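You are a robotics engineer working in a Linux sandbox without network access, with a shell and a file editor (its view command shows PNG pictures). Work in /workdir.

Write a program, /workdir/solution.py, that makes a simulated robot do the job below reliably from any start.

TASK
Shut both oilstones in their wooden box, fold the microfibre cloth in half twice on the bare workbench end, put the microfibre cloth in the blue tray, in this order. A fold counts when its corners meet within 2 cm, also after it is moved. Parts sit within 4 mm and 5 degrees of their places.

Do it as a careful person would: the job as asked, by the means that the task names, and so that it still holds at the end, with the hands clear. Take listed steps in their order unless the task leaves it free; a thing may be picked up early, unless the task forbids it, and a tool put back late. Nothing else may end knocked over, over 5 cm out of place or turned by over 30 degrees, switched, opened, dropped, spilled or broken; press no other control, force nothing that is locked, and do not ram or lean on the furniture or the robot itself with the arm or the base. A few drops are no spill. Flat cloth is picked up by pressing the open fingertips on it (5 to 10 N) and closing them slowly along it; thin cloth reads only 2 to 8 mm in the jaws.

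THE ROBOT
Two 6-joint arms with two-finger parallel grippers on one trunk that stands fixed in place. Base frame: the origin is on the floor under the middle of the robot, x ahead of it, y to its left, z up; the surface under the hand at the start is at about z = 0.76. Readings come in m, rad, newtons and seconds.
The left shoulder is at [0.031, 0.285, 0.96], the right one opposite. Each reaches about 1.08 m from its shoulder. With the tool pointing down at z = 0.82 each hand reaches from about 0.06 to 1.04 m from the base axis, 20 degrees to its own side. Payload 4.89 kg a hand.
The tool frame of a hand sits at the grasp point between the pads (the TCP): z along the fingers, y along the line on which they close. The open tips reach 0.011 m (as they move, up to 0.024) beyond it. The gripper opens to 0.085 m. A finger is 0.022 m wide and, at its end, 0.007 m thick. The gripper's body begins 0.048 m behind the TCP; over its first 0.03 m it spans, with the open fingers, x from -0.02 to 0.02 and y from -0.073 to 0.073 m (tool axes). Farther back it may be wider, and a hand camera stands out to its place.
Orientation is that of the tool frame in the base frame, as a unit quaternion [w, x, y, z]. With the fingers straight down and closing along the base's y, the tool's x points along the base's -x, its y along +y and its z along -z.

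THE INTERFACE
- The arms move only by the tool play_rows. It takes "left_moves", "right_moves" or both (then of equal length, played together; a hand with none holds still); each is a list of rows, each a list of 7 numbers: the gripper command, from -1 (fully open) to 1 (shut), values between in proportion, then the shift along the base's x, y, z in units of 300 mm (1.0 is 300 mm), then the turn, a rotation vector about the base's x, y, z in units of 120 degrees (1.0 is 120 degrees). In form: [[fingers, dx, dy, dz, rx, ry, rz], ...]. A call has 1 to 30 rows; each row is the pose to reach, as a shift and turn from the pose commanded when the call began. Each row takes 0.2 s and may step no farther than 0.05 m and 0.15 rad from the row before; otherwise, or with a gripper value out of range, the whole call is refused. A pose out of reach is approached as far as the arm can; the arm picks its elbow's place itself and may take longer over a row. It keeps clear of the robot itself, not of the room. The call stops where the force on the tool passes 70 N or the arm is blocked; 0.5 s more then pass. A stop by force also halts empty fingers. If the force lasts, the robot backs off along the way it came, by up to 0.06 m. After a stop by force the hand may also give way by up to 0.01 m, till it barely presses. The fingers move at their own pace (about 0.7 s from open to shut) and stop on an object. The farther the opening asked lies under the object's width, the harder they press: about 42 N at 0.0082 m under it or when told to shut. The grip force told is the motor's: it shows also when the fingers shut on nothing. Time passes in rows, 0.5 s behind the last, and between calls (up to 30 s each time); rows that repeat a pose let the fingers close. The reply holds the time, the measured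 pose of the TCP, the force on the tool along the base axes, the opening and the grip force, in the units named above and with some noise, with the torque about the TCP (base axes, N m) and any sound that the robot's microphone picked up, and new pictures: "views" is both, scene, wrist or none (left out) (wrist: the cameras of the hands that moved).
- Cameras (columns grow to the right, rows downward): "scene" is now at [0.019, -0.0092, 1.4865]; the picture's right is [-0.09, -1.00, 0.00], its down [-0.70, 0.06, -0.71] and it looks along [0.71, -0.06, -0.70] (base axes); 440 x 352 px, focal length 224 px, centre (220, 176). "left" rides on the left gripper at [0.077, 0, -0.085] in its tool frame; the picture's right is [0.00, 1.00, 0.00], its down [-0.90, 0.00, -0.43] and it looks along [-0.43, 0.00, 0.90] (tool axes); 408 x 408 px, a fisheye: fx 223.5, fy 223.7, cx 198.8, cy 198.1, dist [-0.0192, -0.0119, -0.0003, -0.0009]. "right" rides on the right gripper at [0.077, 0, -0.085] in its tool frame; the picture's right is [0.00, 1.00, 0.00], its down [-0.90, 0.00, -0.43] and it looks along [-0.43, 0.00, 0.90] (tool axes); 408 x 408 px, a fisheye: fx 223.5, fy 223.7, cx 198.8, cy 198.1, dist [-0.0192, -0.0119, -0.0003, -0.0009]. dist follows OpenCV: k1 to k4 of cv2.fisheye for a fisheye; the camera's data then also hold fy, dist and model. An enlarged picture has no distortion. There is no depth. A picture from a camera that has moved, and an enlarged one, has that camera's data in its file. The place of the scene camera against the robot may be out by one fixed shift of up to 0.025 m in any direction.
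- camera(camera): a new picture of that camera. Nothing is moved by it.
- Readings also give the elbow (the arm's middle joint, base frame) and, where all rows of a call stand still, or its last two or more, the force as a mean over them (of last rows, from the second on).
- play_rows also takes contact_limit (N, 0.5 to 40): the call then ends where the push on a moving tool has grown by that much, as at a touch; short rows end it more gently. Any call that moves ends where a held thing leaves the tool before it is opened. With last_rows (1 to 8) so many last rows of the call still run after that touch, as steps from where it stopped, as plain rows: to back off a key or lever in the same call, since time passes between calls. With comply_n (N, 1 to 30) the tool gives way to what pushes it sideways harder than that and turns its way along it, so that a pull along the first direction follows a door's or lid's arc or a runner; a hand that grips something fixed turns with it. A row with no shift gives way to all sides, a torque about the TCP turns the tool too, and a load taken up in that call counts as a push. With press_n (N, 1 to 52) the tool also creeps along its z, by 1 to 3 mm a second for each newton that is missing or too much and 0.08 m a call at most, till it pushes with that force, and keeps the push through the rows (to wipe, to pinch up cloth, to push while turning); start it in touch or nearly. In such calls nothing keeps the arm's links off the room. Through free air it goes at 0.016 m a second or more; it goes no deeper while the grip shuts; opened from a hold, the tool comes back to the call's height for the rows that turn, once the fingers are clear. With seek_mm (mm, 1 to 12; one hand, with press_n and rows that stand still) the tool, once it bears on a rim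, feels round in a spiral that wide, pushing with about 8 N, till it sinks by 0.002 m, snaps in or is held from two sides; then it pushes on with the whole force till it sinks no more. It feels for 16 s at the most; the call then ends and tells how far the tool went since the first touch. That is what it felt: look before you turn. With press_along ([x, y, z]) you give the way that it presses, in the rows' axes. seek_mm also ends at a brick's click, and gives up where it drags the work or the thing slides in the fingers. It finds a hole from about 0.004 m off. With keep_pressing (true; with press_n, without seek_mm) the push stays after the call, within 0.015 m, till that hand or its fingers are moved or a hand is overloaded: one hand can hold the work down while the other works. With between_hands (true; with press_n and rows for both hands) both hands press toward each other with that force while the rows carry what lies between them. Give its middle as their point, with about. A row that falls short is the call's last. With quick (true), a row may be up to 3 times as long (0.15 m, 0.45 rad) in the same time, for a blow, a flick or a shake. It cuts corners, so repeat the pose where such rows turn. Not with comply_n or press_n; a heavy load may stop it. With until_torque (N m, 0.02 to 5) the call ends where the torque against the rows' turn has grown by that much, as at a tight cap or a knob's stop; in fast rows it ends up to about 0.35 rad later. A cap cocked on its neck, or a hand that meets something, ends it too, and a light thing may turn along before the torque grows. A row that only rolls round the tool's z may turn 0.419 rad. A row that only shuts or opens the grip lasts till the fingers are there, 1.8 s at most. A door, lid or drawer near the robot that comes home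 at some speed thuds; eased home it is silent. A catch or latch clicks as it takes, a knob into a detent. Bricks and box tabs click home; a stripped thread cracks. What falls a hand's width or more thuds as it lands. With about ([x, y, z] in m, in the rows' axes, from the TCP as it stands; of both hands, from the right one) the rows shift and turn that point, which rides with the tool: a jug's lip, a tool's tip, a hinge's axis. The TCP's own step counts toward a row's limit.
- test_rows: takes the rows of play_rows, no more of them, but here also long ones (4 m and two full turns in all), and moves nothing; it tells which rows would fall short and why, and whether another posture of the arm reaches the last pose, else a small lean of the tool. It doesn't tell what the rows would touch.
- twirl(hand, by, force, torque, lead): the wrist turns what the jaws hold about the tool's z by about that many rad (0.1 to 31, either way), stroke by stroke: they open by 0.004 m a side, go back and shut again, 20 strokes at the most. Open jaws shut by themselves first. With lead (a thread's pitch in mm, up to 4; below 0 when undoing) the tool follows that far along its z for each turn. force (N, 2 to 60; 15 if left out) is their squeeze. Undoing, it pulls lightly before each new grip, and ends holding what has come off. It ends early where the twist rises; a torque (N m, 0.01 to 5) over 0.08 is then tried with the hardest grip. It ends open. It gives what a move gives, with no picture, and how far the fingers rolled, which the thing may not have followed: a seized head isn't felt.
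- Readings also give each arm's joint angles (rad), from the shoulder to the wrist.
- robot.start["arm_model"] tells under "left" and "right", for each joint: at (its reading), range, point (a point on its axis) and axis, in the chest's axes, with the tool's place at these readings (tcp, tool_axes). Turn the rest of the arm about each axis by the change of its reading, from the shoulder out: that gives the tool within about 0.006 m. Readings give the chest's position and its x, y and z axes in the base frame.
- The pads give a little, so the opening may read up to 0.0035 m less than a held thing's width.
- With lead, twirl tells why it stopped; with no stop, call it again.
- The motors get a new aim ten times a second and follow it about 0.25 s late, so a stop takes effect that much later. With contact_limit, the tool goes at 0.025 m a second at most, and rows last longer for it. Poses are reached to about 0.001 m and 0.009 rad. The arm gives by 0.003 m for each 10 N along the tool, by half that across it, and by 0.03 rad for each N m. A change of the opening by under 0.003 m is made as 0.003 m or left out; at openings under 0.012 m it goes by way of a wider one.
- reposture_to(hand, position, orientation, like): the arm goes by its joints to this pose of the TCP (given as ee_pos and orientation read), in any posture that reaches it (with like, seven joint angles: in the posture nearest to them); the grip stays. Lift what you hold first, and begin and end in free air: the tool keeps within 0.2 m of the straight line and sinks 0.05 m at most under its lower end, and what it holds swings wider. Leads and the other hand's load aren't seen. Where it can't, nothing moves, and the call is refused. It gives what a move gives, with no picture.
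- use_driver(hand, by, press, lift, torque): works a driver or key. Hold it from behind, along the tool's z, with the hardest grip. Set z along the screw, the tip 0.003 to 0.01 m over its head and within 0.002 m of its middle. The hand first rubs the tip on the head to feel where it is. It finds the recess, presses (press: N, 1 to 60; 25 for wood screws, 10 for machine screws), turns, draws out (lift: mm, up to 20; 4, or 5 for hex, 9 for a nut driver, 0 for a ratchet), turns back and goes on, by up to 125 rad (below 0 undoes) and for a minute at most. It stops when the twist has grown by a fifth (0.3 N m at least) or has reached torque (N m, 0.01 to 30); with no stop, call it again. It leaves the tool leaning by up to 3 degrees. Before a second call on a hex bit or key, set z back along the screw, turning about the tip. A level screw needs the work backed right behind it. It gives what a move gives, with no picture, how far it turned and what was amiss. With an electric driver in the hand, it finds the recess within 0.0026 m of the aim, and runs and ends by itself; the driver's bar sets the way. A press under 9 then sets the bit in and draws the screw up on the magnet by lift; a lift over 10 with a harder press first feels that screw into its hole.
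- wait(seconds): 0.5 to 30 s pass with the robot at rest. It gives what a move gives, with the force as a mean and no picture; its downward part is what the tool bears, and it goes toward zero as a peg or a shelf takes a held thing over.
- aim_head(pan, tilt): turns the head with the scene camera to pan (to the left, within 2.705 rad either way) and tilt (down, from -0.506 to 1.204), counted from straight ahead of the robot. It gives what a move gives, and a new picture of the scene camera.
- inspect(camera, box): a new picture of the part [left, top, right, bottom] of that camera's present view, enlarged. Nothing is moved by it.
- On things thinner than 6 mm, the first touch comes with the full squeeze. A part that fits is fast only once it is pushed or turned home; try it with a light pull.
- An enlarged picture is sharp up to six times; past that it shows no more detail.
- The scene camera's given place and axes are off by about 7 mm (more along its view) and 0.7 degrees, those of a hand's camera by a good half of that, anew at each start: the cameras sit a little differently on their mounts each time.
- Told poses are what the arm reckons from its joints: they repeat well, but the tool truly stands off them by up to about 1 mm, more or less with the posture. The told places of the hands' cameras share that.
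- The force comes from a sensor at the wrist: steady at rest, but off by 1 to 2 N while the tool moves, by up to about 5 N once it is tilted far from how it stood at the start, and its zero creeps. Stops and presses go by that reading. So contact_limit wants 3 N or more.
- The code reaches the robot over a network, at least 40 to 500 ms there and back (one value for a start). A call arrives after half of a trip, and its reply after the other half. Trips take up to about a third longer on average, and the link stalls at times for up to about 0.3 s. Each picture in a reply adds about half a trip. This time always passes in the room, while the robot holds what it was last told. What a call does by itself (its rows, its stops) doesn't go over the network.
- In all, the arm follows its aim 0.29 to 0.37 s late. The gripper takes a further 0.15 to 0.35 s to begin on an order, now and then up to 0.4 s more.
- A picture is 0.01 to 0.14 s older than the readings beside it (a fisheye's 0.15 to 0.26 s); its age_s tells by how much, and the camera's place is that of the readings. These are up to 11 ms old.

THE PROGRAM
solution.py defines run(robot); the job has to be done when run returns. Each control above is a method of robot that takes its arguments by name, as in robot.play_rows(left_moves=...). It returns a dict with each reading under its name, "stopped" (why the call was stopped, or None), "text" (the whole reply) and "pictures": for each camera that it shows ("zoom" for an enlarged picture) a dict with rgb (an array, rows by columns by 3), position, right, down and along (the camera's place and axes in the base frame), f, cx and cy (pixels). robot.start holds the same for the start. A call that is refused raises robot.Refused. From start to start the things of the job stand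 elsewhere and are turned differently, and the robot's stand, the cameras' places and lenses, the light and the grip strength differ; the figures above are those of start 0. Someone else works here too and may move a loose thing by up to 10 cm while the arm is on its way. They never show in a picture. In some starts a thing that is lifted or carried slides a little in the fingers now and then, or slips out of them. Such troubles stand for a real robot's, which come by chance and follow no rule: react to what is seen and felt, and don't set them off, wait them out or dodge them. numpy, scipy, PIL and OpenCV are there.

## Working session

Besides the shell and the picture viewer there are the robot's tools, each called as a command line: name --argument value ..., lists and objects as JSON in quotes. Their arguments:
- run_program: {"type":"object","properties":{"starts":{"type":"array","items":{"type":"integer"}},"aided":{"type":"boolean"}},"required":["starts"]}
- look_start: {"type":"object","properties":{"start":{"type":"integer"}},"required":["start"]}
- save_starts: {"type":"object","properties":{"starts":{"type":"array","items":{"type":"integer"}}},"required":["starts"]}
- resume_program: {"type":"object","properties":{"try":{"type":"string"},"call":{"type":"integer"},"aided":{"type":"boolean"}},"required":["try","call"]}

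Start 0 reads:
time_s: 0.0
left_ee_pos: [0.6036, 0.165, 1.1053]
left_orientation: [0.0, 0.0, 1.0, 0.0]
left_wrist_force: [0.0, 0.0, 0.0]
left_torque: [0.0, 0.0, 0.0]
left_width: 0.0852
left_gripper_force: 0.2
left_joint angles: [0.213, 0.223, 0.0, 1.417, 1.641, 1.571, 0.213]
left_elbow: [0.151, 0.393, 1.3739]
right_ee_pos: [0.6903, -0.3891, 1.0554]
right_orientation: [0.0, -0.001, 1.0, -0.001]
right_wrist_force: [0.0, 0.0, 0.0]
right_torque: [0.0, 0.0, 0.0]
right_width: 0.0852
right_gripper_force: 0.0
right_joint angles: [-0.164, 0.312, 0.0, 1.431, 1.744, 1.573, -0.166]
right_elbow: [0.1901, -0.4339, 1.3649]
chest position: [0.0, 0.0001, 0.9599]
chest axes: [[1.0, -0.0002, 0.0], [0.0002, 1.0, 0.0], [0.0, 0.0, 1.0]]
head pan, tilt: [-0.087, 0.777]
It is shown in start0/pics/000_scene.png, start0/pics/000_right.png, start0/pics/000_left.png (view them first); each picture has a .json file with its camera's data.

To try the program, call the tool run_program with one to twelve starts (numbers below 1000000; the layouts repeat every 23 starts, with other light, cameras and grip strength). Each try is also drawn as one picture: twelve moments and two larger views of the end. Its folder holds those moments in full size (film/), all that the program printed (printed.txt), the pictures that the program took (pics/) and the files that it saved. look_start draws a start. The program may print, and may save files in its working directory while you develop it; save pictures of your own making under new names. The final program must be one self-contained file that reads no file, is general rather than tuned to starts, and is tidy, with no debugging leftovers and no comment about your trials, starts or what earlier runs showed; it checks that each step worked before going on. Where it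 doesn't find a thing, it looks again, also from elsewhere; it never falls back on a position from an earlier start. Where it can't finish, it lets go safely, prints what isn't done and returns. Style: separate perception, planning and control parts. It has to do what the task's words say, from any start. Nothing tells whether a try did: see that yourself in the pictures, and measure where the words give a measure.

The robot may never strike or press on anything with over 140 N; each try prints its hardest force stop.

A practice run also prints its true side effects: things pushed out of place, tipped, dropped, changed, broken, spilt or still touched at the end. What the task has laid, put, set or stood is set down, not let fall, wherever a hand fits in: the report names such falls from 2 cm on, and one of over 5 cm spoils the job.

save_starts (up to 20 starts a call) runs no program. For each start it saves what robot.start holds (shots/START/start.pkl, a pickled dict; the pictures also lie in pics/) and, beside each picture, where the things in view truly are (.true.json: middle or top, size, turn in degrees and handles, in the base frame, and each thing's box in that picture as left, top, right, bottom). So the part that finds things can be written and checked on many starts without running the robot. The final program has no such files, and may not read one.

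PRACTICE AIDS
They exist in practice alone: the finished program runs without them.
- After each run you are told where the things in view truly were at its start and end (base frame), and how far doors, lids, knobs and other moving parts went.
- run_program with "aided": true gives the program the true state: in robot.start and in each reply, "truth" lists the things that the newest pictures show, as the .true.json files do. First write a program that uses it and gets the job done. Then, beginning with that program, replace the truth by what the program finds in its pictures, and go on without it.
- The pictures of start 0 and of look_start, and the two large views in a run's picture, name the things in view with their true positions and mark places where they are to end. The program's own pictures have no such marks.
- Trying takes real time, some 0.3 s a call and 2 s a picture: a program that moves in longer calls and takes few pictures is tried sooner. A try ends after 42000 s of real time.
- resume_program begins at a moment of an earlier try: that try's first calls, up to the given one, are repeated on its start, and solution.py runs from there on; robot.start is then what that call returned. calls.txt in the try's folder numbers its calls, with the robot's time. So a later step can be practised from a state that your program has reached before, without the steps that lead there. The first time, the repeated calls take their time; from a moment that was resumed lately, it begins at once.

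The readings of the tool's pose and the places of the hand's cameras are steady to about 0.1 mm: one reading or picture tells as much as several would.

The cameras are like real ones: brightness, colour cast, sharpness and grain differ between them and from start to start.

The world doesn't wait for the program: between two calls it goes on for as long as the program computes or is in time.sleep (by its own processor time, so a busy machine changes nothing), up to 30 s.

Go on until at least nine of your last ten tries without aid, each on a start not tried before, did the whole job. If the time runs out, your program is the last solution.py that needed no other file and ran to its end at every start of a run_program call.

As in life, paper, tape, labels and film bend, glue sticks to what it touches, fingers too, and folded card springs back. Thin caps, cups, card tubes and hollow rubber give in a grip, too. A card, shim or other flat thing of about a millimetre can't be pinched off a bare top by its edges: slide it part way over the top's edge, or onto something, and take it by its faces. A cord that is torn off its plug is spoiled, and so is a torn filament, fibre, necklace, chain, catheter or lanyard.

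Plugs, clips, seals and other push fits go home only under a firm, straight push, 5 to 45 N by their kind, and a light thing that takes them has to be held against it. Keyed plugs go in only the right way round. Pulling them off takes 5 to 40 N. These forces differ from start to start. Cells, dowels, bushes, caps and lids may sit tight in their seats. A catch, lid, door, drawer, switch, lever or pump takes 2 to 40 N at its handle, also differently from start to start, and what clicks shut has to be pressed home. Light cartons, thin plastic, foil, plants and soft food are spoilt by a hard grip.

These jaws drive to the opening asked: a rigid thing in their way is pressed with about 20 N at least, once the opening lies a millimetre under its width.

```bash
cd /workdir; ls -laR . | head -50; cat start0/pics/*.json; nproc; free -g; python3 -V; pip list 2>/dev/null
```

```text
.:
total 16
drwxr-xr-x  4 agent agent 4096 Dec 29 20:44 .
drwxr-xr-x 22 root  root  4096 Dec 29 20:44 ..
drwxr-xr-x  2 agent agent 4096 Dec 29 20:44 pics
drwxr-xr-x  3 agent agent 4096 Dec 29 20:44 start0

./pics:
total 8
drwxr-xr-x 2 agent agent 4096 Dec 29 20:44 .
drwxr-xr-x 4 agent agent 4096 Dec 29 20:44 ..

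./start0:
total 12
drwxr-xr-x 3 agent agent 4096 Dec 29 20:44 .
drwxr-xr-x 4 agent agent 4096 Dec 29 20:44 ..
drwxr-xr-x 2 agent agent 4096 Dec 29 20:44 pics

./start0/pics:
total 796
drwxr-xr-x 2 agent agent   4096 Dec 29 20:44 .
drwxr-xr-x 3 agent agent   4096 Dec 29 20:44 ..
-rw-r--r-- 1 agent agent    275 Jan  1  1970 000_left.json
-rw-r--r-- 1 agent agent 238924 Jan  1  1970 000_left.png
-rw-r--r-- 1 agent agent    276 Jan  1  1970 000_right.json
-rw-r--r-- 1 agent agent 261638 Jan  1  1970 000_right.png
-rw-r--r-- 1 agent agent    198 Jan  1  1970 000_scene.json
-rw-r--r-- 1 agent agent 290393 Jan  1  1970 000_scene.png
{"position": [0.5263, 0.1645, 1.1897], "right": [-0.0001, 1.0, -0.0004], "down": [0.9022, 0.0002, 0.4313], "along": [0.4313, -0.0003, -0.9022], "f": 223.5, "cx": 198.8, "cy": 198.1, "fy": 223.7, "dist": [-0.0192, -0.0119, -0.0003, -0.0009], "model": "fisheye", "age_s": 0.23}{"position": [0.6131, -0.3891, 1.1404], "right": [-0.0012, 1.0, -0.0015], "down": [0.9021, 0.0017, 0.4315], "along": [0.4315, -0.0008, -0.9021], "f": 223.5, "cx": 198.8, "cy": 198.1, "fy": 223.7, "dist": [-0.0192, -0.0119, -0.0003, -0.0009], "model": "fisheye", "age_s": 0.23}{"position": [0.019, -0.0092, 1.4865], "right": [-0.0874, -0.9962, 0.0], "down": [-0.698, 0.0612, -0.7135], "along": [0.7107, -0.0623, -0.7007], "f": 224.3, "cx": 220.0, "cy": 176.0, "age_s": 0.072}2
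               total        used        free      shared  buff/cache   available
Mem:               3           0           3           0           0           3
Swap:              0           0           0
Python 3.13.15
```

View /workdir/start0/pics/000_scene.png

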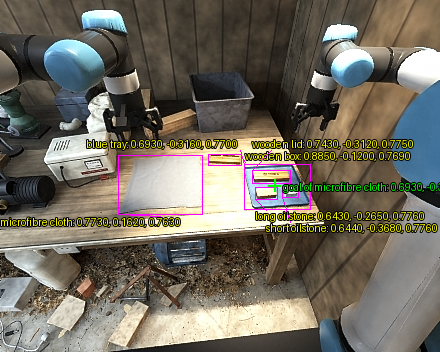

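View /workdir/start0/pics/000_right.png

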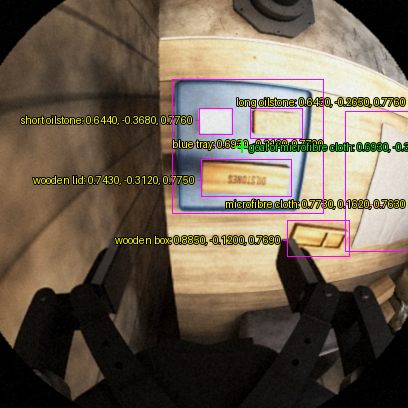

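View /workdir/start0/pics/000_left.png

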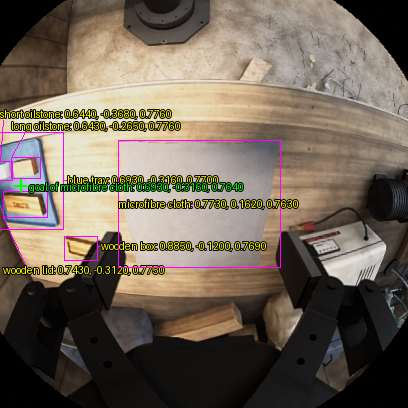

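save_starts --starts '[0,1,2,3,4,5,6,7,8,9,10,11]'

```text
shots/0: start.pkl, pics/000_scene.true.json, pics/000_right.true.json, pics/000_left.true.json
shots/1: start.pkl, pics/000_scene.true.json, pics/000_right.true.json, pics/000_left.true.json
shots/2: start.pkl, pics/000_scene.true.json, pics/000_right.true.json, pics/000_left.true.json
shots/3: start.pkl, pics/000_scene.true.json, pics/000_right.true.json, pics/000_left.true.json
shots/4: start.pkl, pics/000_scene.true.json, pics/000_right.true.json, pics/000_left.true.json
shots/5: start.pkl, pics/000_scene.true.json, pics/000_right.true.json, pics/000_left.true.json
shots/6: start.pkl, pics/000_scene.true.json, pics/000_right.true.json, pics/000_left.true.json
shots/7: start.pkl, pics/000_scene.true.json, pics/000_right.true.json, pics/000_left.true.json
shots/8: start.pkl, pics/000_scene.true.json, pics/000_right.true.json, pics/000_left.true.json
shots/9: start.pkl, pics/000_scene.true.json, pics/000_right.true.json, pics/000_left.true.json
shots/10: start.pkl, pics/000_scene.true.json, pics/000_right.true.json, pics/000_left.true.json
shots/11: start.pkl, pics/000_scene.true.json, pics/000_right.true.json, pics/000_left.true.json
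```

```bash
cd /workdir; ls -R shots | head -40; python3 -c "
import numpy, scipy, cv2, PIL; print(numpy.__version__, scipy.__version__, cv2.__version__, PIL.__version__)"; python3 -c "import matplotlib"; python3 -c "import sklearn"; python3 -c "import torch"
```

```text
shots:
0
1
10
11
2
3
4
5
6
7
8
9

shots/0:
pics
start.pkl

shots/0/pics:
000_left.json
000_left.png
000_left.true.json
000_right.json
000_right.png
000_right.true.json
000_scene.json
000_scene.png
000_scene.true.json

shots/1:
pics
start.pkl

shots/1/pics:
000_left.json
000_left.png
000_left.true.json
000_right.json
000_right.png
000_right.true.json
2.3.5 1.16.1 4.12.0 12.3.0Traceback (most recent call last):
  File "<string>", line 1, in <module>
    import matplotlib
ModuleNotFoundError: No module named 'matplotlib'
Traceback (most recent call last):
  File "<string>", line 1, in <module>
    import sklearn
ModuleNotFoundError: No module named 'sklearn'
Traceback (most recent call last):
  File "<string>", line 1, in <module>
    import torch
ModuleNotFoundError: No module named 'torch'
```

```bash
cd /workdir; cat shots/0/pics/000_scene.true.json; echo; cat shots/0/pics/000_right.true.json; echo; python3 -c "
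import pickle
d=pickle.load(open('shots/0/start.pkl','rb'))
for k,v in d.items():
    if k=='pictures':
        for c,p in v.items(): print(c,{a:(b if a!='rgb' else b.shape) for a,b in p.items()})
    else: print(k,':',v)
"
```

```text
{"time_s": 0.0, "things": [{"name": "wooden box", "centre": [0.885, -0.12, 0.769], "size": [0.156, 0.054, 0.018], "yaw": 80.0, "tilt": 0, "foot_top_z": [0.76, 0.778], "box": [208, 154, 241, 165]}, {"name": "long oilstone", "centre": [0.643, -0.265, 0.776], "size": [0.08, 0.04, 0.024], "yaw": -89.0, "tilt": 0, "foot_top_z": [0.764, 0.788], "box": [255, 187, 277, 199]}, {"name": "short oilstone", "centre": [0.644, -0.368, 0.776], "size": [0.05, 0.04, 0.024], "yaw": -89.0, "tilt": 0, "foot_top_z": [0.764, 0.788], "box": [282, 186, 298, 197]}, {"name": "wooden lid", "centre": [0.743, -0.312, 0.775], "size": [0.156, 0.054, 0.023], "yaw": -93.0, "tilt": 0, "foot_top_z": [0.764, 0.787], "box": [252, 170, 290, 183]}, {"name": "microfibre cloth", "centre": [0.773, 0.162, 0.763], "corners": [[0.931, 0.002, 0.763], [0.927, 0.325, 0.765], [0.605, 0.329, 0.763], [0.608, 0.005, 0.764]], "top_z": 0.766, "own_corners": [[0.605, 0.329, 0.763], [0.608, 0.005, 0.764], [0.931, 0.002, 0.763], [0.927, 0.325, 0.765]], "lies_open": 1.0, "box": [118, 155, 202, 214]}, {"name": "bare workbench end", "top": [0.71, -0.04, 0.76], "size": [0.82, 0.4], "yaw": -90.0}, {"name": "hone tray", "top": [0.693, -0.316, 0.764], "size": [0.229, 0.229], "yaw": -91.0}, {"name": "blue tray", "centre": [0.693, -0.316, 0.77], "size": [0.235, 0.235, 0.02], "yaw": -91.0, "tilt": 0, "foot_top_z": [0.76, 0.78], "box": [244, 164, 310, 209]}]}
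{"time_s": 0.0, "things": [{"name": "wooden box", "centre": [0.885, -0.12, 0.769], "size": [0.156, 0.054, 0.018], "yaw": 80.0, "tilt": 0, "foot_top_z": [0.76, 0.778], "box": [287, 220, 349, 256]}, {"name": "long oilstone", "centre": [0.643, -0.265, 0.776], "size": [0.08, 0.04, 0.024], "yaw": -89.0, "tilt": 0, "foot_top_z": [0.764, 0.788], "box": [250, 108, 302, 138]}, {"name": "short oilstone", "centre": [0.644, -0.368, 0.776], "size": [0.05, 0.04, 0.024], "yaw": -89.0, "tilt": 0, "foot_top_z": [0.764, 0.788], "box": [199, 108, 232, 134]}, {"name": "wooden lid", "centre": [0.743, -0.312, 0.775], "size": [0.156, 0.054, 0.023], "yaw": -93.0, "tilt": 0, "foot_top_z": [0.764, 0.787], "box": [201, 159, 291, 196]}, {"name": "microfibre cloth", "centre": [0.773, 0.162, 0.763], "corners": [[0.931, 0.002, 0.763], [0.927, 0.325, 0.765], [0.605, 0.329, 0.763], [0.608, 0.005, 0.764]], "top_z": 0.766, "own_corners": [[0.605, 0.329, 0.763], [0.608, 0.005, 0.764], [0.931, 0.002, 0.763], [0.927, 0.325, 0.765]], "lies_open": 1.0, "box": [345, 111, 439, 251]}, {"name": "bare workbench end", "top": [0.71, -0.04, 0.76], "size": [0.82, 0.4], "yaw": -90.0}, {"name": "hone tray", "top": [0.693, -0.316, 0.764], "size": [0.229, 0.229], "yaw": -91.0}, {"name": "blue tray", "centre": [0.693, -0.316, 0.77], "size": [0.235, 0.235, 0.02], "yaw": -91.0, "tilt": 0, "foot_top_z": [0.76, 0.78], "box": [172, 79, 323, 213]}]}
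stopped : None
text : time_s: 0.0
left_ee_pos: [0.6036, 0.165, 1.1053]
left_orientation: [0.0, 0.0, 1.0, 0.0]
left_wrist_force: [0.0, 0.0, 0.0]
left_torque: [0.0, 0.0, 0.0]
left_width: 0.0852
left_gripper_force: 0.2
left_joint angles: [0.213, 0.223, 0.0, 1.417, 1.641, 1.571, 0.213]
left_elbow: [0.151, 0.393, 1.3739]
right_ee_pos: [0.6903, -0.3891, 1.0554]
right_orientation: [0.0, -0.001, 1.0, -0.001]
right_wrist_force: [0.0, 0.0, 0.0]
right_torque: [0.0, 0.0, 0.0]
right_width: 0.0852
right_gripper_force: 0.0
right_joint angles: [-0.164, 0.312, 0.0, 1.431, 1.744, 1.573, -0.166]
right_elbow: [0.1901, -0.4339, 1.3649]
chest position: [0.0, 0.0001, 0.9599]
chest axes: [[1.0, -0.0002, 0.0], [0.0002, 1.0, 0.0], [0.0, 0.0, 1.0]]
head pan, tilt: [-0.087, 0.777]
time_s : 0.0
left_ee_pos : [0.6036, 0.165, 1.1053]
left_orientation : [0.0, 0.0, 1.0, 0.0]
left_wrist_force : [0.0, 0.0, 0.0]
left_torque : [0.0, 0.0, 0.0]
left_width : 0.0852
left_gripper_force : 0.2
left_joint angles : [0.213, 0.223, 0.0, 1.417, 1.641, 1.571, 0.213]
left_elbow : [0.151, 0.393, 1.3739]
right_ee_pos : [0.6903, -0.3891, 1.0554]
right_orientation : [0.0, -0.001, 1.0, -0.001]
right_wrist_force : [0.0, 0.0, 0.0]
right_torque : [0.0, 0.0, 0.0]
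right_width : 0.0852
right_gripper_force : 0.0
right_joint angles : [-0.164, 0.312, 0.0, 1.431, 1.744, 1.573, -0.166]
right_elbow : [0.1901, -0.4339, 1.3649]
chest position : [0.0, 0.0001, 0.9599]
chest axes : [[1.0, -0.0002, 0.0], [0.0002, 1.0, 0.0], [0.0, 0.0, 1.0]]
head pan, tilt : [-0.087, 0.777]
scene {'position': array([ 0.019 , -0.0092,  1.4865]), 'right': array([-0.0874, -0.9962,  0.    ]), 'down': array([-0.698 ,  0.0612, -0.7135]), 'along': array([ 0.7107, -0.0623, -0.7007]), 'f': 224.3, 'cx': 220.0, 'cy': 176.0, 'age_s': 0.072, 'rgb': (352, 440, 3)}
right {'position': array([ 0.6131, -0.3891,  1.1404]), 'right': array([-0.0012,  1.    , -0.0015]), 'down': array([0.9021, 0.0017, 0.4315]), 'along': array([ 4.315e-01, -8.000e-04, -9.021e-01]), 'f': 223.5, 'cx': 198.8, 'cy': 198.1, 'fy': 223.7, 'dist': array([-0.0192, -0.0119, -0.0003, -0.0009]), 'model': 'fisheye', 'age_s': 0.23, 'rgb': (408, 408, 3)}
left {'position': array([0.5263, 0.1645, 1.1897]), 'right': array([-1.e-04,  1.e+00, -4.e-04]), 'down': array([9.022e-01, 2.000e-04, 4.313e-01]), 'along': array([ 4.313e-01, -3.000e-04, -9.022e-01]), 'f': 223.5, 'cx': 198.8, 'cy': 198.1, 'fy': 223.7, 'dist': array([-0.0192, -0.0119, -0.0003, -0.0009]), 'model': 'fisheye', 'age_s': 0.23, 'rgb': (408, 408, 3)}
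arm_model : {'left': {'at': [0.21293, 0.2234, 0.0, 1.41633, 1.63991, 1.57045, 0.21276], 'range': [[-2.96706, 2.96706], [-1.65806, 1.95477], [0.0, 0.0], [0.03491, 2.86234], [-1.15192, 4.76475], [-2.96706, 2.96706], [-3.05433, 3.05433]], 'point': [[0.06, 0.42, 0.0], [0.0308, 0.2851, 0.0], [0.0308, 0.2851, 0.0], [0.1505, 0.3933, 0.4144], [0.5328, 0.3106, 0.3874], [0.5059, 0.1865, 0.3874], [0.6037, 0.1653, 0.2874]], 'axis': [[0.0, 0.0, -1.0], [0.2114, 0.9774, 0.0], [0.0, 0.0, 0.0], [0.2114, 0.9774, 0.0], [-0.2114, -0.9774, 0.0], [0.9774, -0.2114, 0.0001], [0.0, 0.0004, 1.0]], 'slides': [False, False, False, False, False, False, False], 'tcp': [0.6037, 0.1652, 0.1454], 'tool_axes': [[-1.0, 0.0002, 0.0], [0.0002, 1.0, -0.0004], [0.0, -0.0004, -1.0]]}, 'right': {'at': [-0.16441, 0.31172, 0.0, 1.43117, 1.74341, 1.57219, -0.16546], 'range': [[-2.96706, 2.96706], [-1.65806, 1.95477], [0.0, 0.0], [0.03491, 2.86234], [-1.15192, 4.76475], [-2.96706, 2.96706], [-3.05433, 3.05433]], 'point': [[0.06, -0.42, 0.0], [0.0826, -0.2839, 0.0], [0.0826, -0.2839, 0.0], [0.1898, -0.4344, 0.4045], [0.5708, -0.4977, 0.3374], [0.5915, -0.3724, 0.3374], [0.6902, -0.3889, 0.2374]], 'axis': [[0.0, 0.0, 1.0], [0.1637, 0.9865, 0.0], [0.0, 0.0, 0.0], [0.1637, 0.9865, 0.0], [-0.1637, -0.9865, 0.0], [-0.9865, 0.1637, -0.0005], [0.0002, -0.0014, -1.0]], 'slides': [False, False, False, False, False, False, False], 'tcp': [0.6903, -0.3891, 0.0954], 'tool_axes': [[-1.0, -0.0011, -0.0002], [-0.0011, 1.0, -0.0014], [0.0002, -0.0014, -1.0]]}}
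```

save_starts --starts '[12,13,14,15,16,17,18,19,20,21,22]'

```text
shots/12: start.pkl, pics/000_scene.true.json, pics/000_right.true.json, pics/000_left.true.json
shots/13: start.pkl, pics/000_scene.true.json, pics/000_right.true.json, pics/000_left.true.json
shots/14: start.pkl, pics/000_scene.true.json, pics/000_right.true.json, pics/000_left.true.json
shots/15: start.pkl, pics/000_scene.true.json, pics/000_right.true.json, pics/000_left.true.json
shots/16: start.pkl, pics/000_scene.true.json, pics/000_right.true.json, pics/000_left.true.json
shots/17: start.pkl, pics/000_scene.true.json, pics/000_right.true.json, pics/000_left.true.json
shots/18: start.pkl, pics/000_scene.true.json, pics/000_right.true.json, pics/000_left.true.json
shots/19: start.pkl, pics/000_scene.true.json, pics/000_right.true.json, pics/000_left.true.json
shots/20: start.pkl, pics/000_scene.true.json, pics/000_right.true.json, pics/000_left.true.json
shots/21: start.pkl, pics/000_scene.true.json, pics/000_right.true.json, pics/000_left.true.json
shots/22: start.pkl, pics/000_scene.true.json, pics/000_right.true.json, pics/000_left.true.json
```

```bash
cd /workdir; mkdir -p dev view; cat > dev/table.py <<'E'
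import json,pickle,numpy as np,sys
for s in range(23):
    T={}
    for c in ['scene','left','right']:
        for t in json.load(open(f'shots/{s}/pics/000_{c}.true.json'))['things']: T[t['name']]=t
    d=pickle.load(open(f'shots/{s}/start.pkl','rb'))
    print('==',s,d['left_ee_pos'],d['right_ee_pos'],d['head pan, tilt'])
    for n,t in T.items():
        if 'corners' in t:
            c=np.array(t['own_corners']); print('   ',n,t['centre'],np.round(np.linalg.norm(c-np.roll(c,1,0),axis=1),3), c[:,:2].tolist())
        else: print('   ',n,t.get('centre',t.get('top')),t['size'],t['yaw'])
E
python3 dev/table.py
python3 - <<'E'
from PIL import Image
for k in range(2):
    W=Image.new('RGB',(440*4,352*3))
    for i in range(12):
        s=k*12+i
        if s>22: break
        W.paste(Image.open(f'/workdir/shots/{s}/pics/000_scene.png'),((i%4)*440,(i//4)*352))
    W.save(f'/workdir/view/scenes{k}.png')
E
```

```text
== 0 [0.6036, 0.165, 1.1053] [0.6903, -0.3891, 1.0554] [-0.087, 0.777]
    wooden box [0.885, -0.12, 0.769] [0.156, 0.054, 0.018] 80.0
    long oilstone [0.643, -0.265, 0.776] [0.08, 0.04, 0.024] -89.0
    short oilstone [0.644, -0.368, 0.776] [0.05, 0.04, 0.024] -89.0
    wooden lid [0.743, -0.312, 0.775] [0.156, 0.054, 0.023] -93.0
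    microfibre cloth [0.773, 0.162, 0.763] [0.322 0.324 0.323 0.323] [[0.605, 0.329], [0.608, 0.005], [0.931, 0.002], [0.927, 0.325]]
    bare workbench end [0.71, -0.04, 0.76] [0.82, 0.4] -90.0
    hone tray [0.693, -0.316, 0.764] [0.229, 0.229] -91.0
    blue tray [0.693, -0.316, 0.77] [0.235, 0.235, 0.02] -91.0
== 1 [0.5571, 0.0526, 1.0713] [0.5294, -0.4426, 1.0566] [-0.199, 0.815]
    wooden box [0.862, -0.157, 0.769] [0.156, 0.054, 0.018] -32.0
    long oilstone [0.715, -0.328, 0.776] [0.08, 0.04, 0.024] -176.0
    short oilstone [0.612, -0.335, 0.776] [0.05, 0.04, 0.024] -176.0
    wooden lid [0.674, -0.43, 0.775] [0.156, 0.054, 0.023] -180.0
    microfibre cloth [0.752, 0.061, 0.763] [0.323 0.324 0.319 0.323] [[0.606, 0.246], [0.571, -0.076], [0.887, -0.117], [0.926, 0.204]]
    bare workbench end [0.71, -0.14, 0.76] [0.82, 0.4] -90.0
    hone tray [0.667, -0.38, 0.764] [0.229, 0.229] -178.0
    blue tray [0.667, -0.38, 0.77] [0.235, 0.235, 0.02] -178.0
== 2 [0.537, 0.1614, 1.0562] [0.4529, -0.3302, 1.027] [0.059, 0.82]
    wooden box [0.877, -0.126, 0.769] [0.156, 0.054, 0.018] 65.0
    long oilstone [0.594, -0.26, 0.776] [0.08, 0.04, 0.024] -82.0
    short oilstone [0.608, -0.362, 0.776] [0.05, 0.04, 0.024] -82.0
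    wooden lid [0.699, -0.293, 0.775] [0.156, 0.054, 0.023] -86.0
    microfibre cloth [0.736, 0.16, 0.763] [0.324 0.323 0.323 0.323] [[0.557, 0.315], [0.582, -0.007], [0.904, 0.011], [0.88, 0.333]]
    bare workbench end [0.71, -0.04, 0.76] [0.82, 0.4] -90.0
    hone tray [0.65, -0.304, 0.764] [0.229, 0.229] -84.0
    blue tray [0.65, -0.304, 0.77] [0.235, 0.235, 0.02] -84.0
== 3 [0.6576, 0.1652, 1.0403] [0.5654, -0.389, 1.0245] [-0.175, 0.841]
    wooden box [0.828, -0.281, 0.769] [0.156, 0.054, 0.018] -92.0
    long oilstone [0.664, -0.276, 0.776] [0.08, 0.04, 0.024] 171.0
    short oilstone [0.563, -0.259, 0.776] [0.05, 0.04, 0.024] 171.0
    wooden lid [0.601, -0.366, 0.775] [0.156, 0.054, 0.023] 167.0
    microfibre cloth [0.664, 0.077, 0.763] [0.323 0.323 0.323 0.323] [[0.493, 0.241], [0.502, -0.082], [0.825, -0.08], [0.816, 0.243]]
    bare workbench end [0.66, -0.09, 0.76] [0.82, 0.4] -90.0
    hone tray [0.606, -0.316, 0.764] [0.229, 0.229] 169.0
    blue tray [0.606, -0.316, 0.77] [0.235, 0.235, 0.02] 169.0Traceback (most recent call last):
  File "/workdir/dev/table.py", line 11, in <module>
    else: print('   ',n,t.get('centre',t.get('top')),t['size'],t['yaw'])
                                                     ~^^^^^^^^
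KeyError: 'size'
```

View /workdir/view/scenes0.png

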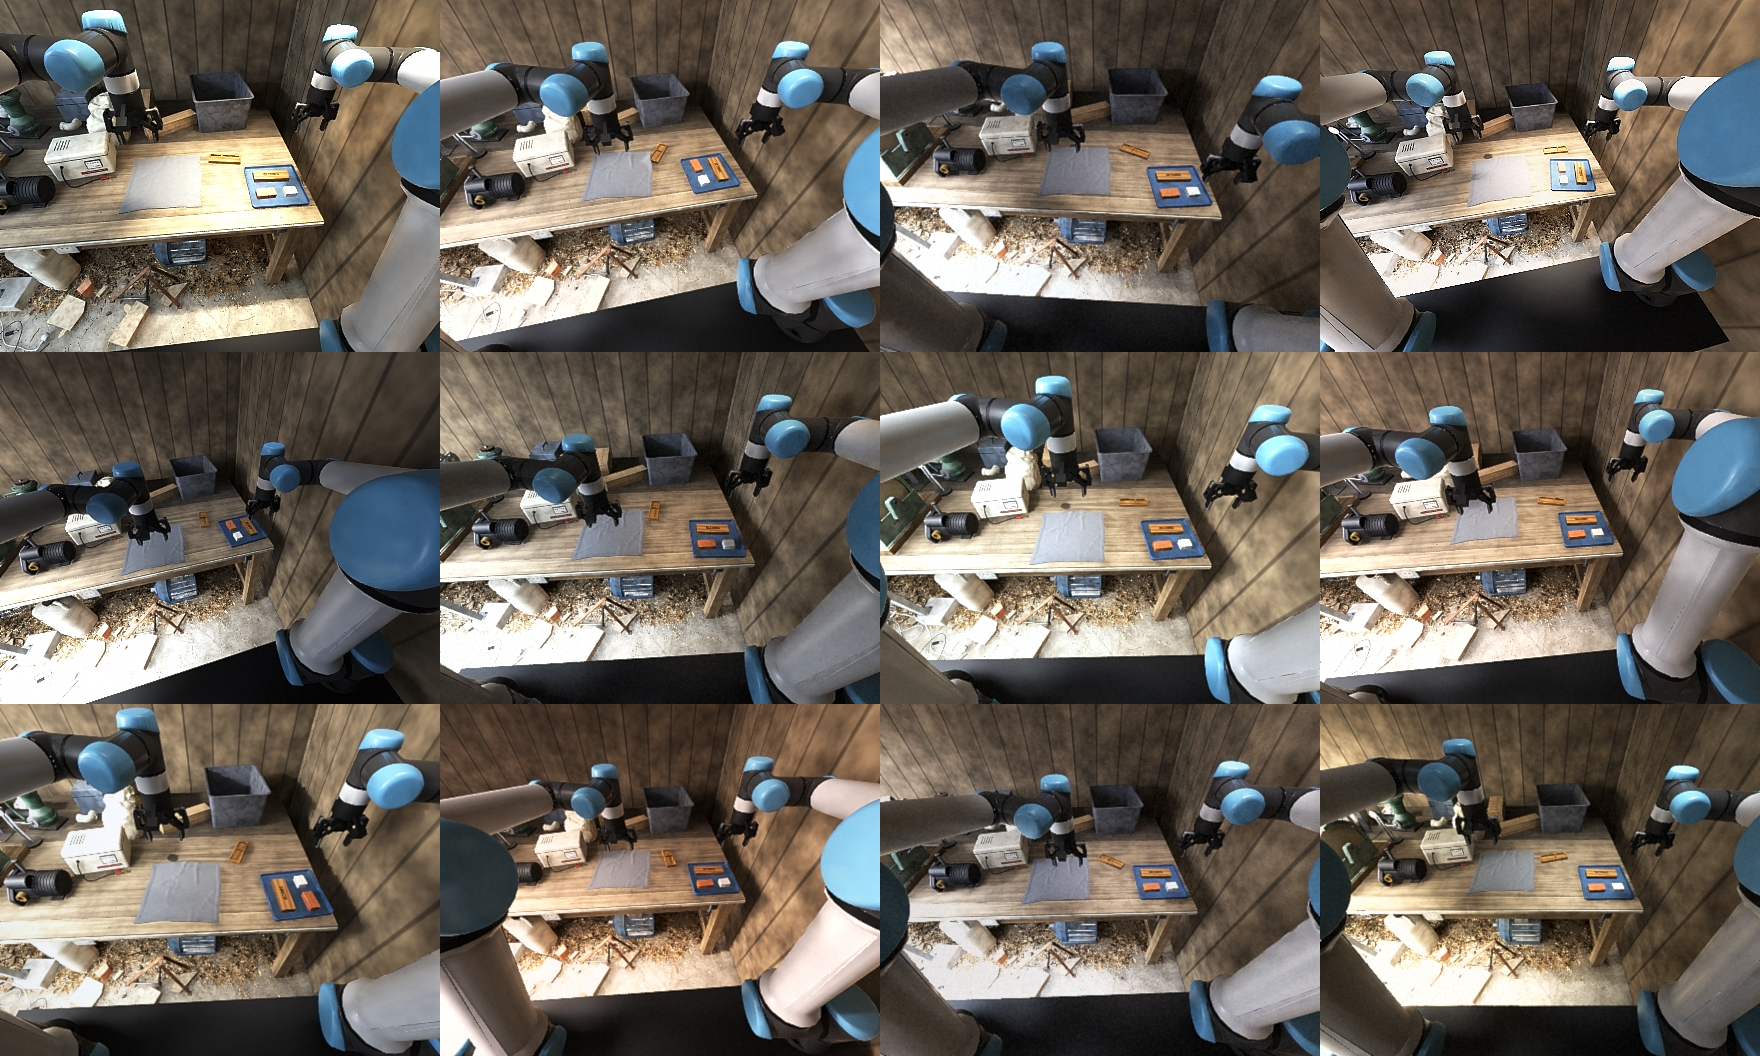

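View /workdir/view/scenes1.png

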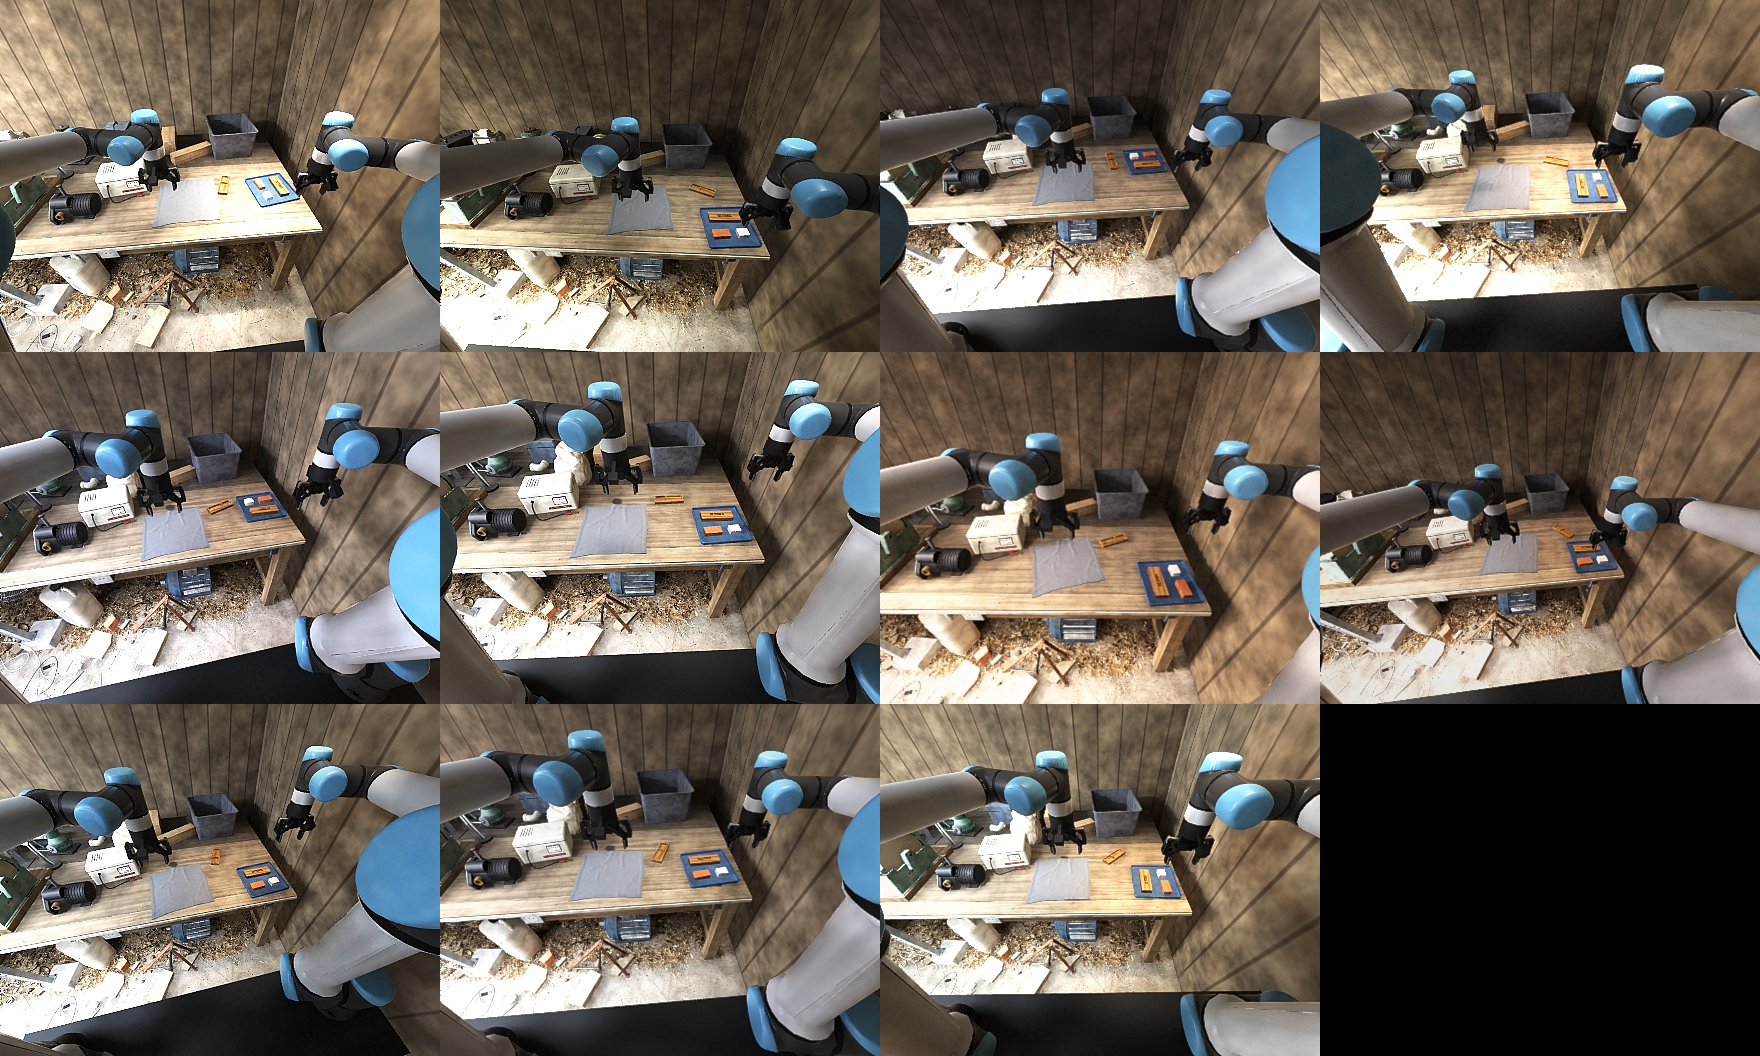

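```bash
cd /workdir; cat > dev/table.py <<'E'
import json,pickle,numpy as np,sys
for s in range(23):
    T={}
    for c in ['scene','left','right']:
        for t in json.load(open(f'shots/{s}/pics/000_{c}.true.json'))['things']: T[t['name']]=t
    d=pickle.load(open(f'shots/{s}/start.pkl','rb'))
    o=f'{s:2d} '
    for n,a in [('wooden box','box'),('blue tray','tray'),('long oilstone','L'),('short oilstone','S'),('wooden lid','lid'),('bare workbench end','end')]:
        t=T.get(n)
        if t is None: o+=f'{a} -- '; continue
        p=t.get('centre',t.get('top'))
        o+=f"{a}({p[0]:.2f},{p[1]:.2f},{t.get('yaw',0):.0f}) "
    t=T['microfibre cloth']; c=np.array(t['own_corners']); e=c[1]-c[0]
    o+=f"cloth({t['centre'][0]:.2f},{t['centre'][1]:.2f},{np.degrees(np.arctan2(e[1],e[0])):.0f}) z{T['blue tray']['foot_top_z'][0]}"
    print(o, [n for n in T if n not in ('wooden box','blue tray','long oilstone','short oilstone','wooden lid','bare workbench end','microfibre cloth','hone tray')])
E
python3 dev/table.py; cat shots/4/pics/000_scene.true.json
```

```text
 0 box(0.89,-0.12,80) tray(0.69,-0.32,-91) L(0.64,-0.27,-89) S(0.64,-0.37,-89) lid(0.74,-0.31,-93) end(0.71,-0.04,-90) cloth(0.77,0.16,-89) z0.76 []
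 1 box(0.86,-0.16,-32) tray(0.67,-0.38,-178) L(0.71,-0.33,-176) S(0.61,-0.34,-176) lid(0.67,-0.43,-180) end(0.71,-0.14,-90) cloth(0.75,0.06,-96) z0.76 []
 2 box(0.88,-0.13,65) tray(0.65,-0.30,-84) L(0.59,-0.26,-82) S(0.61,-0.36,-82) lid(0.70,-0.29,-86) end(0.71,-0.04,-90) cloth(0.74,0.16,-86) z0.76 []
 3 box(0.83,-0.28,-92) tray(0.61,-0.32,169) L(0.66,-0.28,171) S(0.56,-0.26,171) lid(0.60,-0.37,167) end(0.66,-0.09,-90) cloth(0.66,0.08,-88) z0.76 ['charger clip jaw', 'charger clip', 'charger lead', 'old battery charger']
 4 box(0.94,-0.17,-3) tray(0.78,-0.38,-175) L(0.82,-0.32,-173) S(0.72,-0.33,-173) lid(0.79,-0.43,-177) end(0.81,-0.09,-90) cloth(0.79,0.14,-90) z0.76 []
 5 box(0.87,-0.03,-7) tray(0.65,-0.32,-93) L(0.60,-0.26,-91) S(0.60,-0.37,-91) lid(0.70,-0.31,-95) end(0.71,-0.04,-90) cloth(0.73,0.19,-88) z0.76 ['charger clip jaw', 'charger clip']
 6 box(0.91,-0.18,-90) tray(0.65,-0.32,-87) L(0.59,-0.27,-85) S(0.60,-0.37,-85) lid(0.69,-0.31,-89) end(0.71,-0.04,-90) cloth(0.68,0.15,-89) z0.76 []
 7 box(0.94,-0.18,-102) tray(0.71,-0.32,-90) L(0.66,-0.27,-88) S(0.66,-0.37,-88) lid(0.76,-0.31,-92) end(0.76,-0.04,-90) cloth(0.84,0.18,-86) z0.76 []
 8 box(0.82,-0.13,-23) tray(0.55,-0.33,5) L(0.51,-0.38,7) S(0.61,-0.37,7) lid(0.54,-0.28,3) end(0.61,-0.04,-90) cloth(0.60,0.14,-92) z0.76 []
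 9 box(0.89,-0.11,10) tray(0.70,-0.33,-90) L(0.65,-0.28,-88) S(0.65,-0.38,-88) lid(0.75,-0.32,-92) end(0.76,-0.04,-90) cloth(0.82,0.17,-93) z0.76 []
10 box(0.85,-0.09,56) tray(0.68,-0.32,-89) L(0.63,-0.27,-87) S(0.63,-0.37,-87) lid(0.73,-0.31,-91) end(0.71,-0.04,-90) cloth(0.73,0.20,-87) z0.76 []
11 box(0.91,-0.07,-75) tray(0.71,-0.32,-89) L(0.66,-0.27,-87) S(0.67,-0.37,-87) lid(0.77,-0.31,-91) end(0.76,-0.04,-90) cloth(0.82,0.20,-87) z0.76 []
12 box(0.90,-0.14,-12) tray(0.83,-0.40,-170) L(0.88,-0.34,-168) S(0.77,-0.36,-168) lid(0.85,-0.45,-172) end(0.76,-0.14,-90) cloth(0.81,0.07,-87) z0.76 ['charger clip jaw', 'charger clip', 'charger lead']
13 box(0.91,-0.23,65) tray(0.64,-0.31,-86) L(0.59,-0.27,-84) S(0.60,-0.37,-84) lid(0.69,-0.30,-88) end(0.71,-0.04,-90) cloth(0.76,0.13,-81) z0.76 []
14 box(0.92,-0.15,7) tray(0.91,-0.36,93) L(0.96,-0.41,95) S(0.95,-0.30,95) lid(0.86,-0.37,91) end(0.76,-0.09,-90) cloth(0.77,0.13,-87) z0.76 []
15 box(0.86,-0.15,71) tray(0.65,-0.32,-2) L(0.60,-0.36,-1) S(0.70,-0.37,0) lid(0.65,-0.27,-4) end(0.71,-0.04,-90) cloth(0.69,0.17,-90) z0.76 ['charger clip jaw', 'charger clip', 'charger lead', 'old battery charger']
{"time_s": 0.0, "things": [{"name": "wooden box", "centre": [0.941, -0.167, 0.769], "size": [0.156, 0.054, 0.018], "yaw": -3.0, "tilt": 0, "foot_top_z": [0.76, 0.778], "box": [198, 159, 209, 176]}, {"name": "long oilstone", "centre": [0.821, -0.322, 0.776], "size": [0.08, 0.04, 0.024], "yaw": -173.0, "tilt": 0, "foot_top_z": [0.764, 0.788], "box": [226, 168, 237, 180]}, {"name": "short oilstone", "centre": [0.718, -0.334, 0.776], "size": [0.05, 0.04, 0.024], "yaw": -173.0, "tilt": 0, "foot_top_z": [0.764, 0.788], "box": [233, 180, 243, 189]}, {"name": "wooden lid", "centre": [0.785, -0.426, 0.775], "size": [0.156, 0.054, 0.023], "yaw":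 -177.0, "tilt": 0, "foot_top_z": [0.764, 0.787], "box": [240, 165, 258, 185]}, {"name": "microfibre cloth", "centre": [0.787, 0.144, 0.763], "corners": [[0.944, -0.017, 0.763], [0.943, 0.305, 0.765], [0.62, 0.312, 0.763], [0.621, -0.011, 0.764]], "top_z": 0.766, "own_corners": [[0.62, 0.312, 0.763], [0.621, -0.011, 0.764], [0.944, -0.017, 0.763], [0.943, 0.305, 0.765]], "lies_open": 1.0, "box": [120, 171, 186, 224]}, {"name": "bare workbench end", "top": [0.81, -0.09, 0.76], "size": [0.82, 0.4], "yaw": -90.0}, {"name": "hone tray", "top": [0.775, -0.377, 0.764], "size": [0.229, 0.229], "yaw": -175.0}, {"name": "blue tray", "centre": [0.775, -0.377, 0.77], "size": [0.235, 0.235, 0.02], "yaw": -175.0, "tilt": 0, "foot_top_z": [0.76, 0.78], "box": [218, 162, 267, 196]}]}Traceback (most recent call last):
  File "/workdir/dev/table.py", line 14, in <module>
    o+=f"cloth({t['centre'][0]:.2f},{t['centre'][1]:.2f},{np.degrees(np.arctan2(e[1],e[0])):.0f}) z{T['blue tray']['foot_top_z'][0]}"
                                                                                                    ~^^^^^^^^^^^^^
KeyError: 'blue tray'
```

look_start --start 3

```text
time_s: 0.0
left_ee_pos: [0.6576, 0.1652, 1.0403]
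left_orientation: [0.0, 0.0, 1.0, 0.0]
left_wrist_force: [0.0, 0.0, 0.0]
left_torque: [0.0, 0.0, 0.0]
left_width: 0.0851
left_gripper_force: 0.0
left_joint angles: [0.195, 0.363, 0.0, 1.401, 1.763, 1.571, 0.195]
left_elbow: [0.207, 0.3841, 1.3569]
right_ee_pos: [0.5654, -0.389, 1.0245]
right_orientation: [0.0, 0.0, 1.0, -0.001]
right_wrist_force: [0.0, 0.0, 0.0]
right_torque: [0.0, 0.0, 0.0]
right_width: 0.0851
right_gripper_force: 0.0
right_joint angles: [-0.206, 0.035, 0.0, 1.843, 1.878, 1.573, -0.206]
right_elbow: [0.0759, -0.4159, 1.3851]
chest position: [-0.0, -0.0002, 0.9601]
chest axes: [[1.0, -0.0002, 0.0], [0.0002, 1.0, 0.0], [0.0, 0.0, 1.0]]
head pan, tilt: [-0.175, 0.841]
pictures: runs/003_start3/pics/000_scene.png, runs/003_start3/pics/000_right.png, runs/003_start3/pics/000_left.png
```

```bash
cd /workdir; sed -i "s/ z{T\['blue tray'\]\['foot_top_z'\]\[0\]}//" dev/table.py; python3 dev/table.py | tail -8; grep -h -o '{"name": "charger[^}]*}' shots/{3,5,12,15}/pics/*scene.true.json; grep -h -o '{"name": "old[^}]*}' shots/{3,15}/pics/*scene.true.json;
python3 - <<'E'
from PIL import Image
for k in range(2):
    W=Image.new('RGB',(408*4,408*3))
    for i in range(12):
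        s=k*12+i
        if s>22: break
        W.paste(Image.open(f'/workdir/shots/{s}/pics/000_right.png'),((i%4)*408,(i//4)*408))
    W.save(f'/workdir/view/rights{k}.png')
E
```

```text
15 box(0.86,-0.15,71) tray(0.65,-0.32,-2) L(0.60,-0.36,-1) S(0.70,-0.37,0) lid(0.65,-0.27,-4) end(0.71,-0.04,-90) cloth(0.69,0.17,-90) ['charger clip jaw', 'charger clip', 'charger lead', 'old battery charger']
16 box(0.94,-0.19,-68) tray -- L(0.94,-0.47,93) S(0.94,-0.37,93) lid(0.84,-0.43,89) end(0.81,-0.14,-90) cloth(0.80,0.08,-86) []
17 box(0.90,-0.08,92) tray(0.70,-0.32,-87) L(0.65,-0.27,-85) S(0.66,-0.37,-85) lid(0.75,-0.31,-89) end(0.71,-0.04,-90) cloth(0.70,0.20,-88) []
18 box(0.92,-0.09,-66) tray(0.64,-0.32,4) L(0.59,-0.37,6) S(0.70,-0.36,6) lid(0.63,-0.27,2) end(0.71,-0.04,-90) cloth(0.76,0.16,-72) []
19 box(0.93,-0.26,37) tray(0.69,-0.37,-89) L(0.64,-0.32,-87) S(0.65,-0.42,-87) lid(0.74,-0.36,-91) end(0.76,-0.09,-90) cloth(0.78,0.09,-94) []
20 box(0.91,-0.19,165) tray(0.65,-0.41,-85) L(0.60,-0.36,-83) S(0.61,-0.47,-83) lid(0.70,-0.40,-87) end(0.71,-0.14,-90) cloth(0.70,0.07,-82) []
21 box(0.88,-0.08,-21) tray(0.74,-0.30,-85) L(0.69,-0.26,-83) S(0.70,-0.36,-83) lid(0.79,-0.29,-87) end(0.76,-0.04,-90) cloth(0.76,0.18,-91) []
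22 box(0.91,-0.12,135) tray(0.70,-0.32,-2) L(0.64,-0.37,0) S(0.75,-0.37,0) lid(0.69,-0.27,-4) end(0.71,-0.04,-90) cloth(0.73,0.20,-85) []
{"name": "charger clip jaw", "centre": [0.76, 0.369, 0.772], "moves": "turns", "axis": [-0.99, -0.17, 0.0], "pivot": [0.761, 0.368, 0.77], "now": -0.0, "shut_open": [0.0, 22.0]}
{"name": "charger clip", "centre": [0.761, 0.367, 0.766], "size": [0.066, 0.014, 0.013], "yaw": -80.0, "tilt": 0, "foot_top_z": [0.76, 0.773]}
{"name": "charger lead", "centre": [0.732, 0.483, 0.786], "corners": [[0.755, 0.4, 0.765], [0.754, 0.529, 0.844], [0.714, 0.518, 0.786], [0.755, 0.4, 0.765]], "top_z": 0.844, "box": [90, 165, 122, 181]}
{"name": "charger clip jaw", "centre": [0.81, 0.419, 0.772], "moves": "turns", "axis": [-0.99, -0.17, 0.0], "pivot": [0.811, 0.418, 0.77], "now": -0.0, "shut_open": [0.0, 22.0]}
{"name": "charger clip", "centre": [0.811, 0.417, 0.766], "size": [0.066, 0.014, 0.013], "yaw": -80.0, "tilt": 0, "foot_top_z": [0.76, 0.773]}
{"name": "charger clip jaw", "centre": [0.86, 0.32, 0.772], "moves": "turns", "axis": [-0.98, -0.17, 0.0], "pivot": [0.861, 0.318, 0.77], "now": -0.0, "shut_open": [0.0, 22.0]}
{"name": "charger clip", "centre": [0.861, 0.317, 0.766], "size": [0.066, 0.014, 0.013], "yaw": -80.0, "tilt": 0, "foot_top_z": [0.76, 0.773]}
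{"name": "charger lead", "centre": [0.832, 0.433, 0.786], "corners": [[0.855, 0.35, 0.765], [0.854, 0.479, 0.844], [0.814, 0.468, 0.786], [0.855, 0.35, 0.765]], "top_z": 0.844, "box": [107, 187, 137, 203]}
{"name": "charger clip jaw", "centre": [0.81, 0.419, 0.772], "moves": "turns", "axis": [-0.99, -0.17, 0.0], "pivot": [0.811, 0.418, 0.77], "now": -0.0, "shut_open": [0.0, 22.0]}
{"name": "charger clip", "centre": [0.811, 0.417, 0.766], "size": [0.066, 0.014, 0.013], "yaw": -80.0, "tilt": 0, "foot_top_z": [0.76, 0.773]}
{"name": "charger lead", "centre": [0.782, 0.533, 0.786], "corners": [[0.805, 0.45, 0.765], [0.804, 0.579, 0.844], [0.764, 0.568, 0.786], [0.805, 0.45, 0.765]], "top_z": 0.844, "box": [108, 163, 137, 178]}
{"name": "old battery charger", "centre": [0.848, 0.474, 0.827], "size": [0.24, 0.165, 0.135], "yaw": -80.0, "tilt": 0, "foot_top_z": [0.76, 0.895], "box": [75, 134, 134, 176]}
{"name": "old battery charger", "centre": [0.898, 0.524, 0.827], "size": [0.24, 0.165, 0.135], "yaw": -80.0, "tilt": 0, "foot_top_z": [0.76, 0.895], "box": [96, 136, 149, 173]}
```

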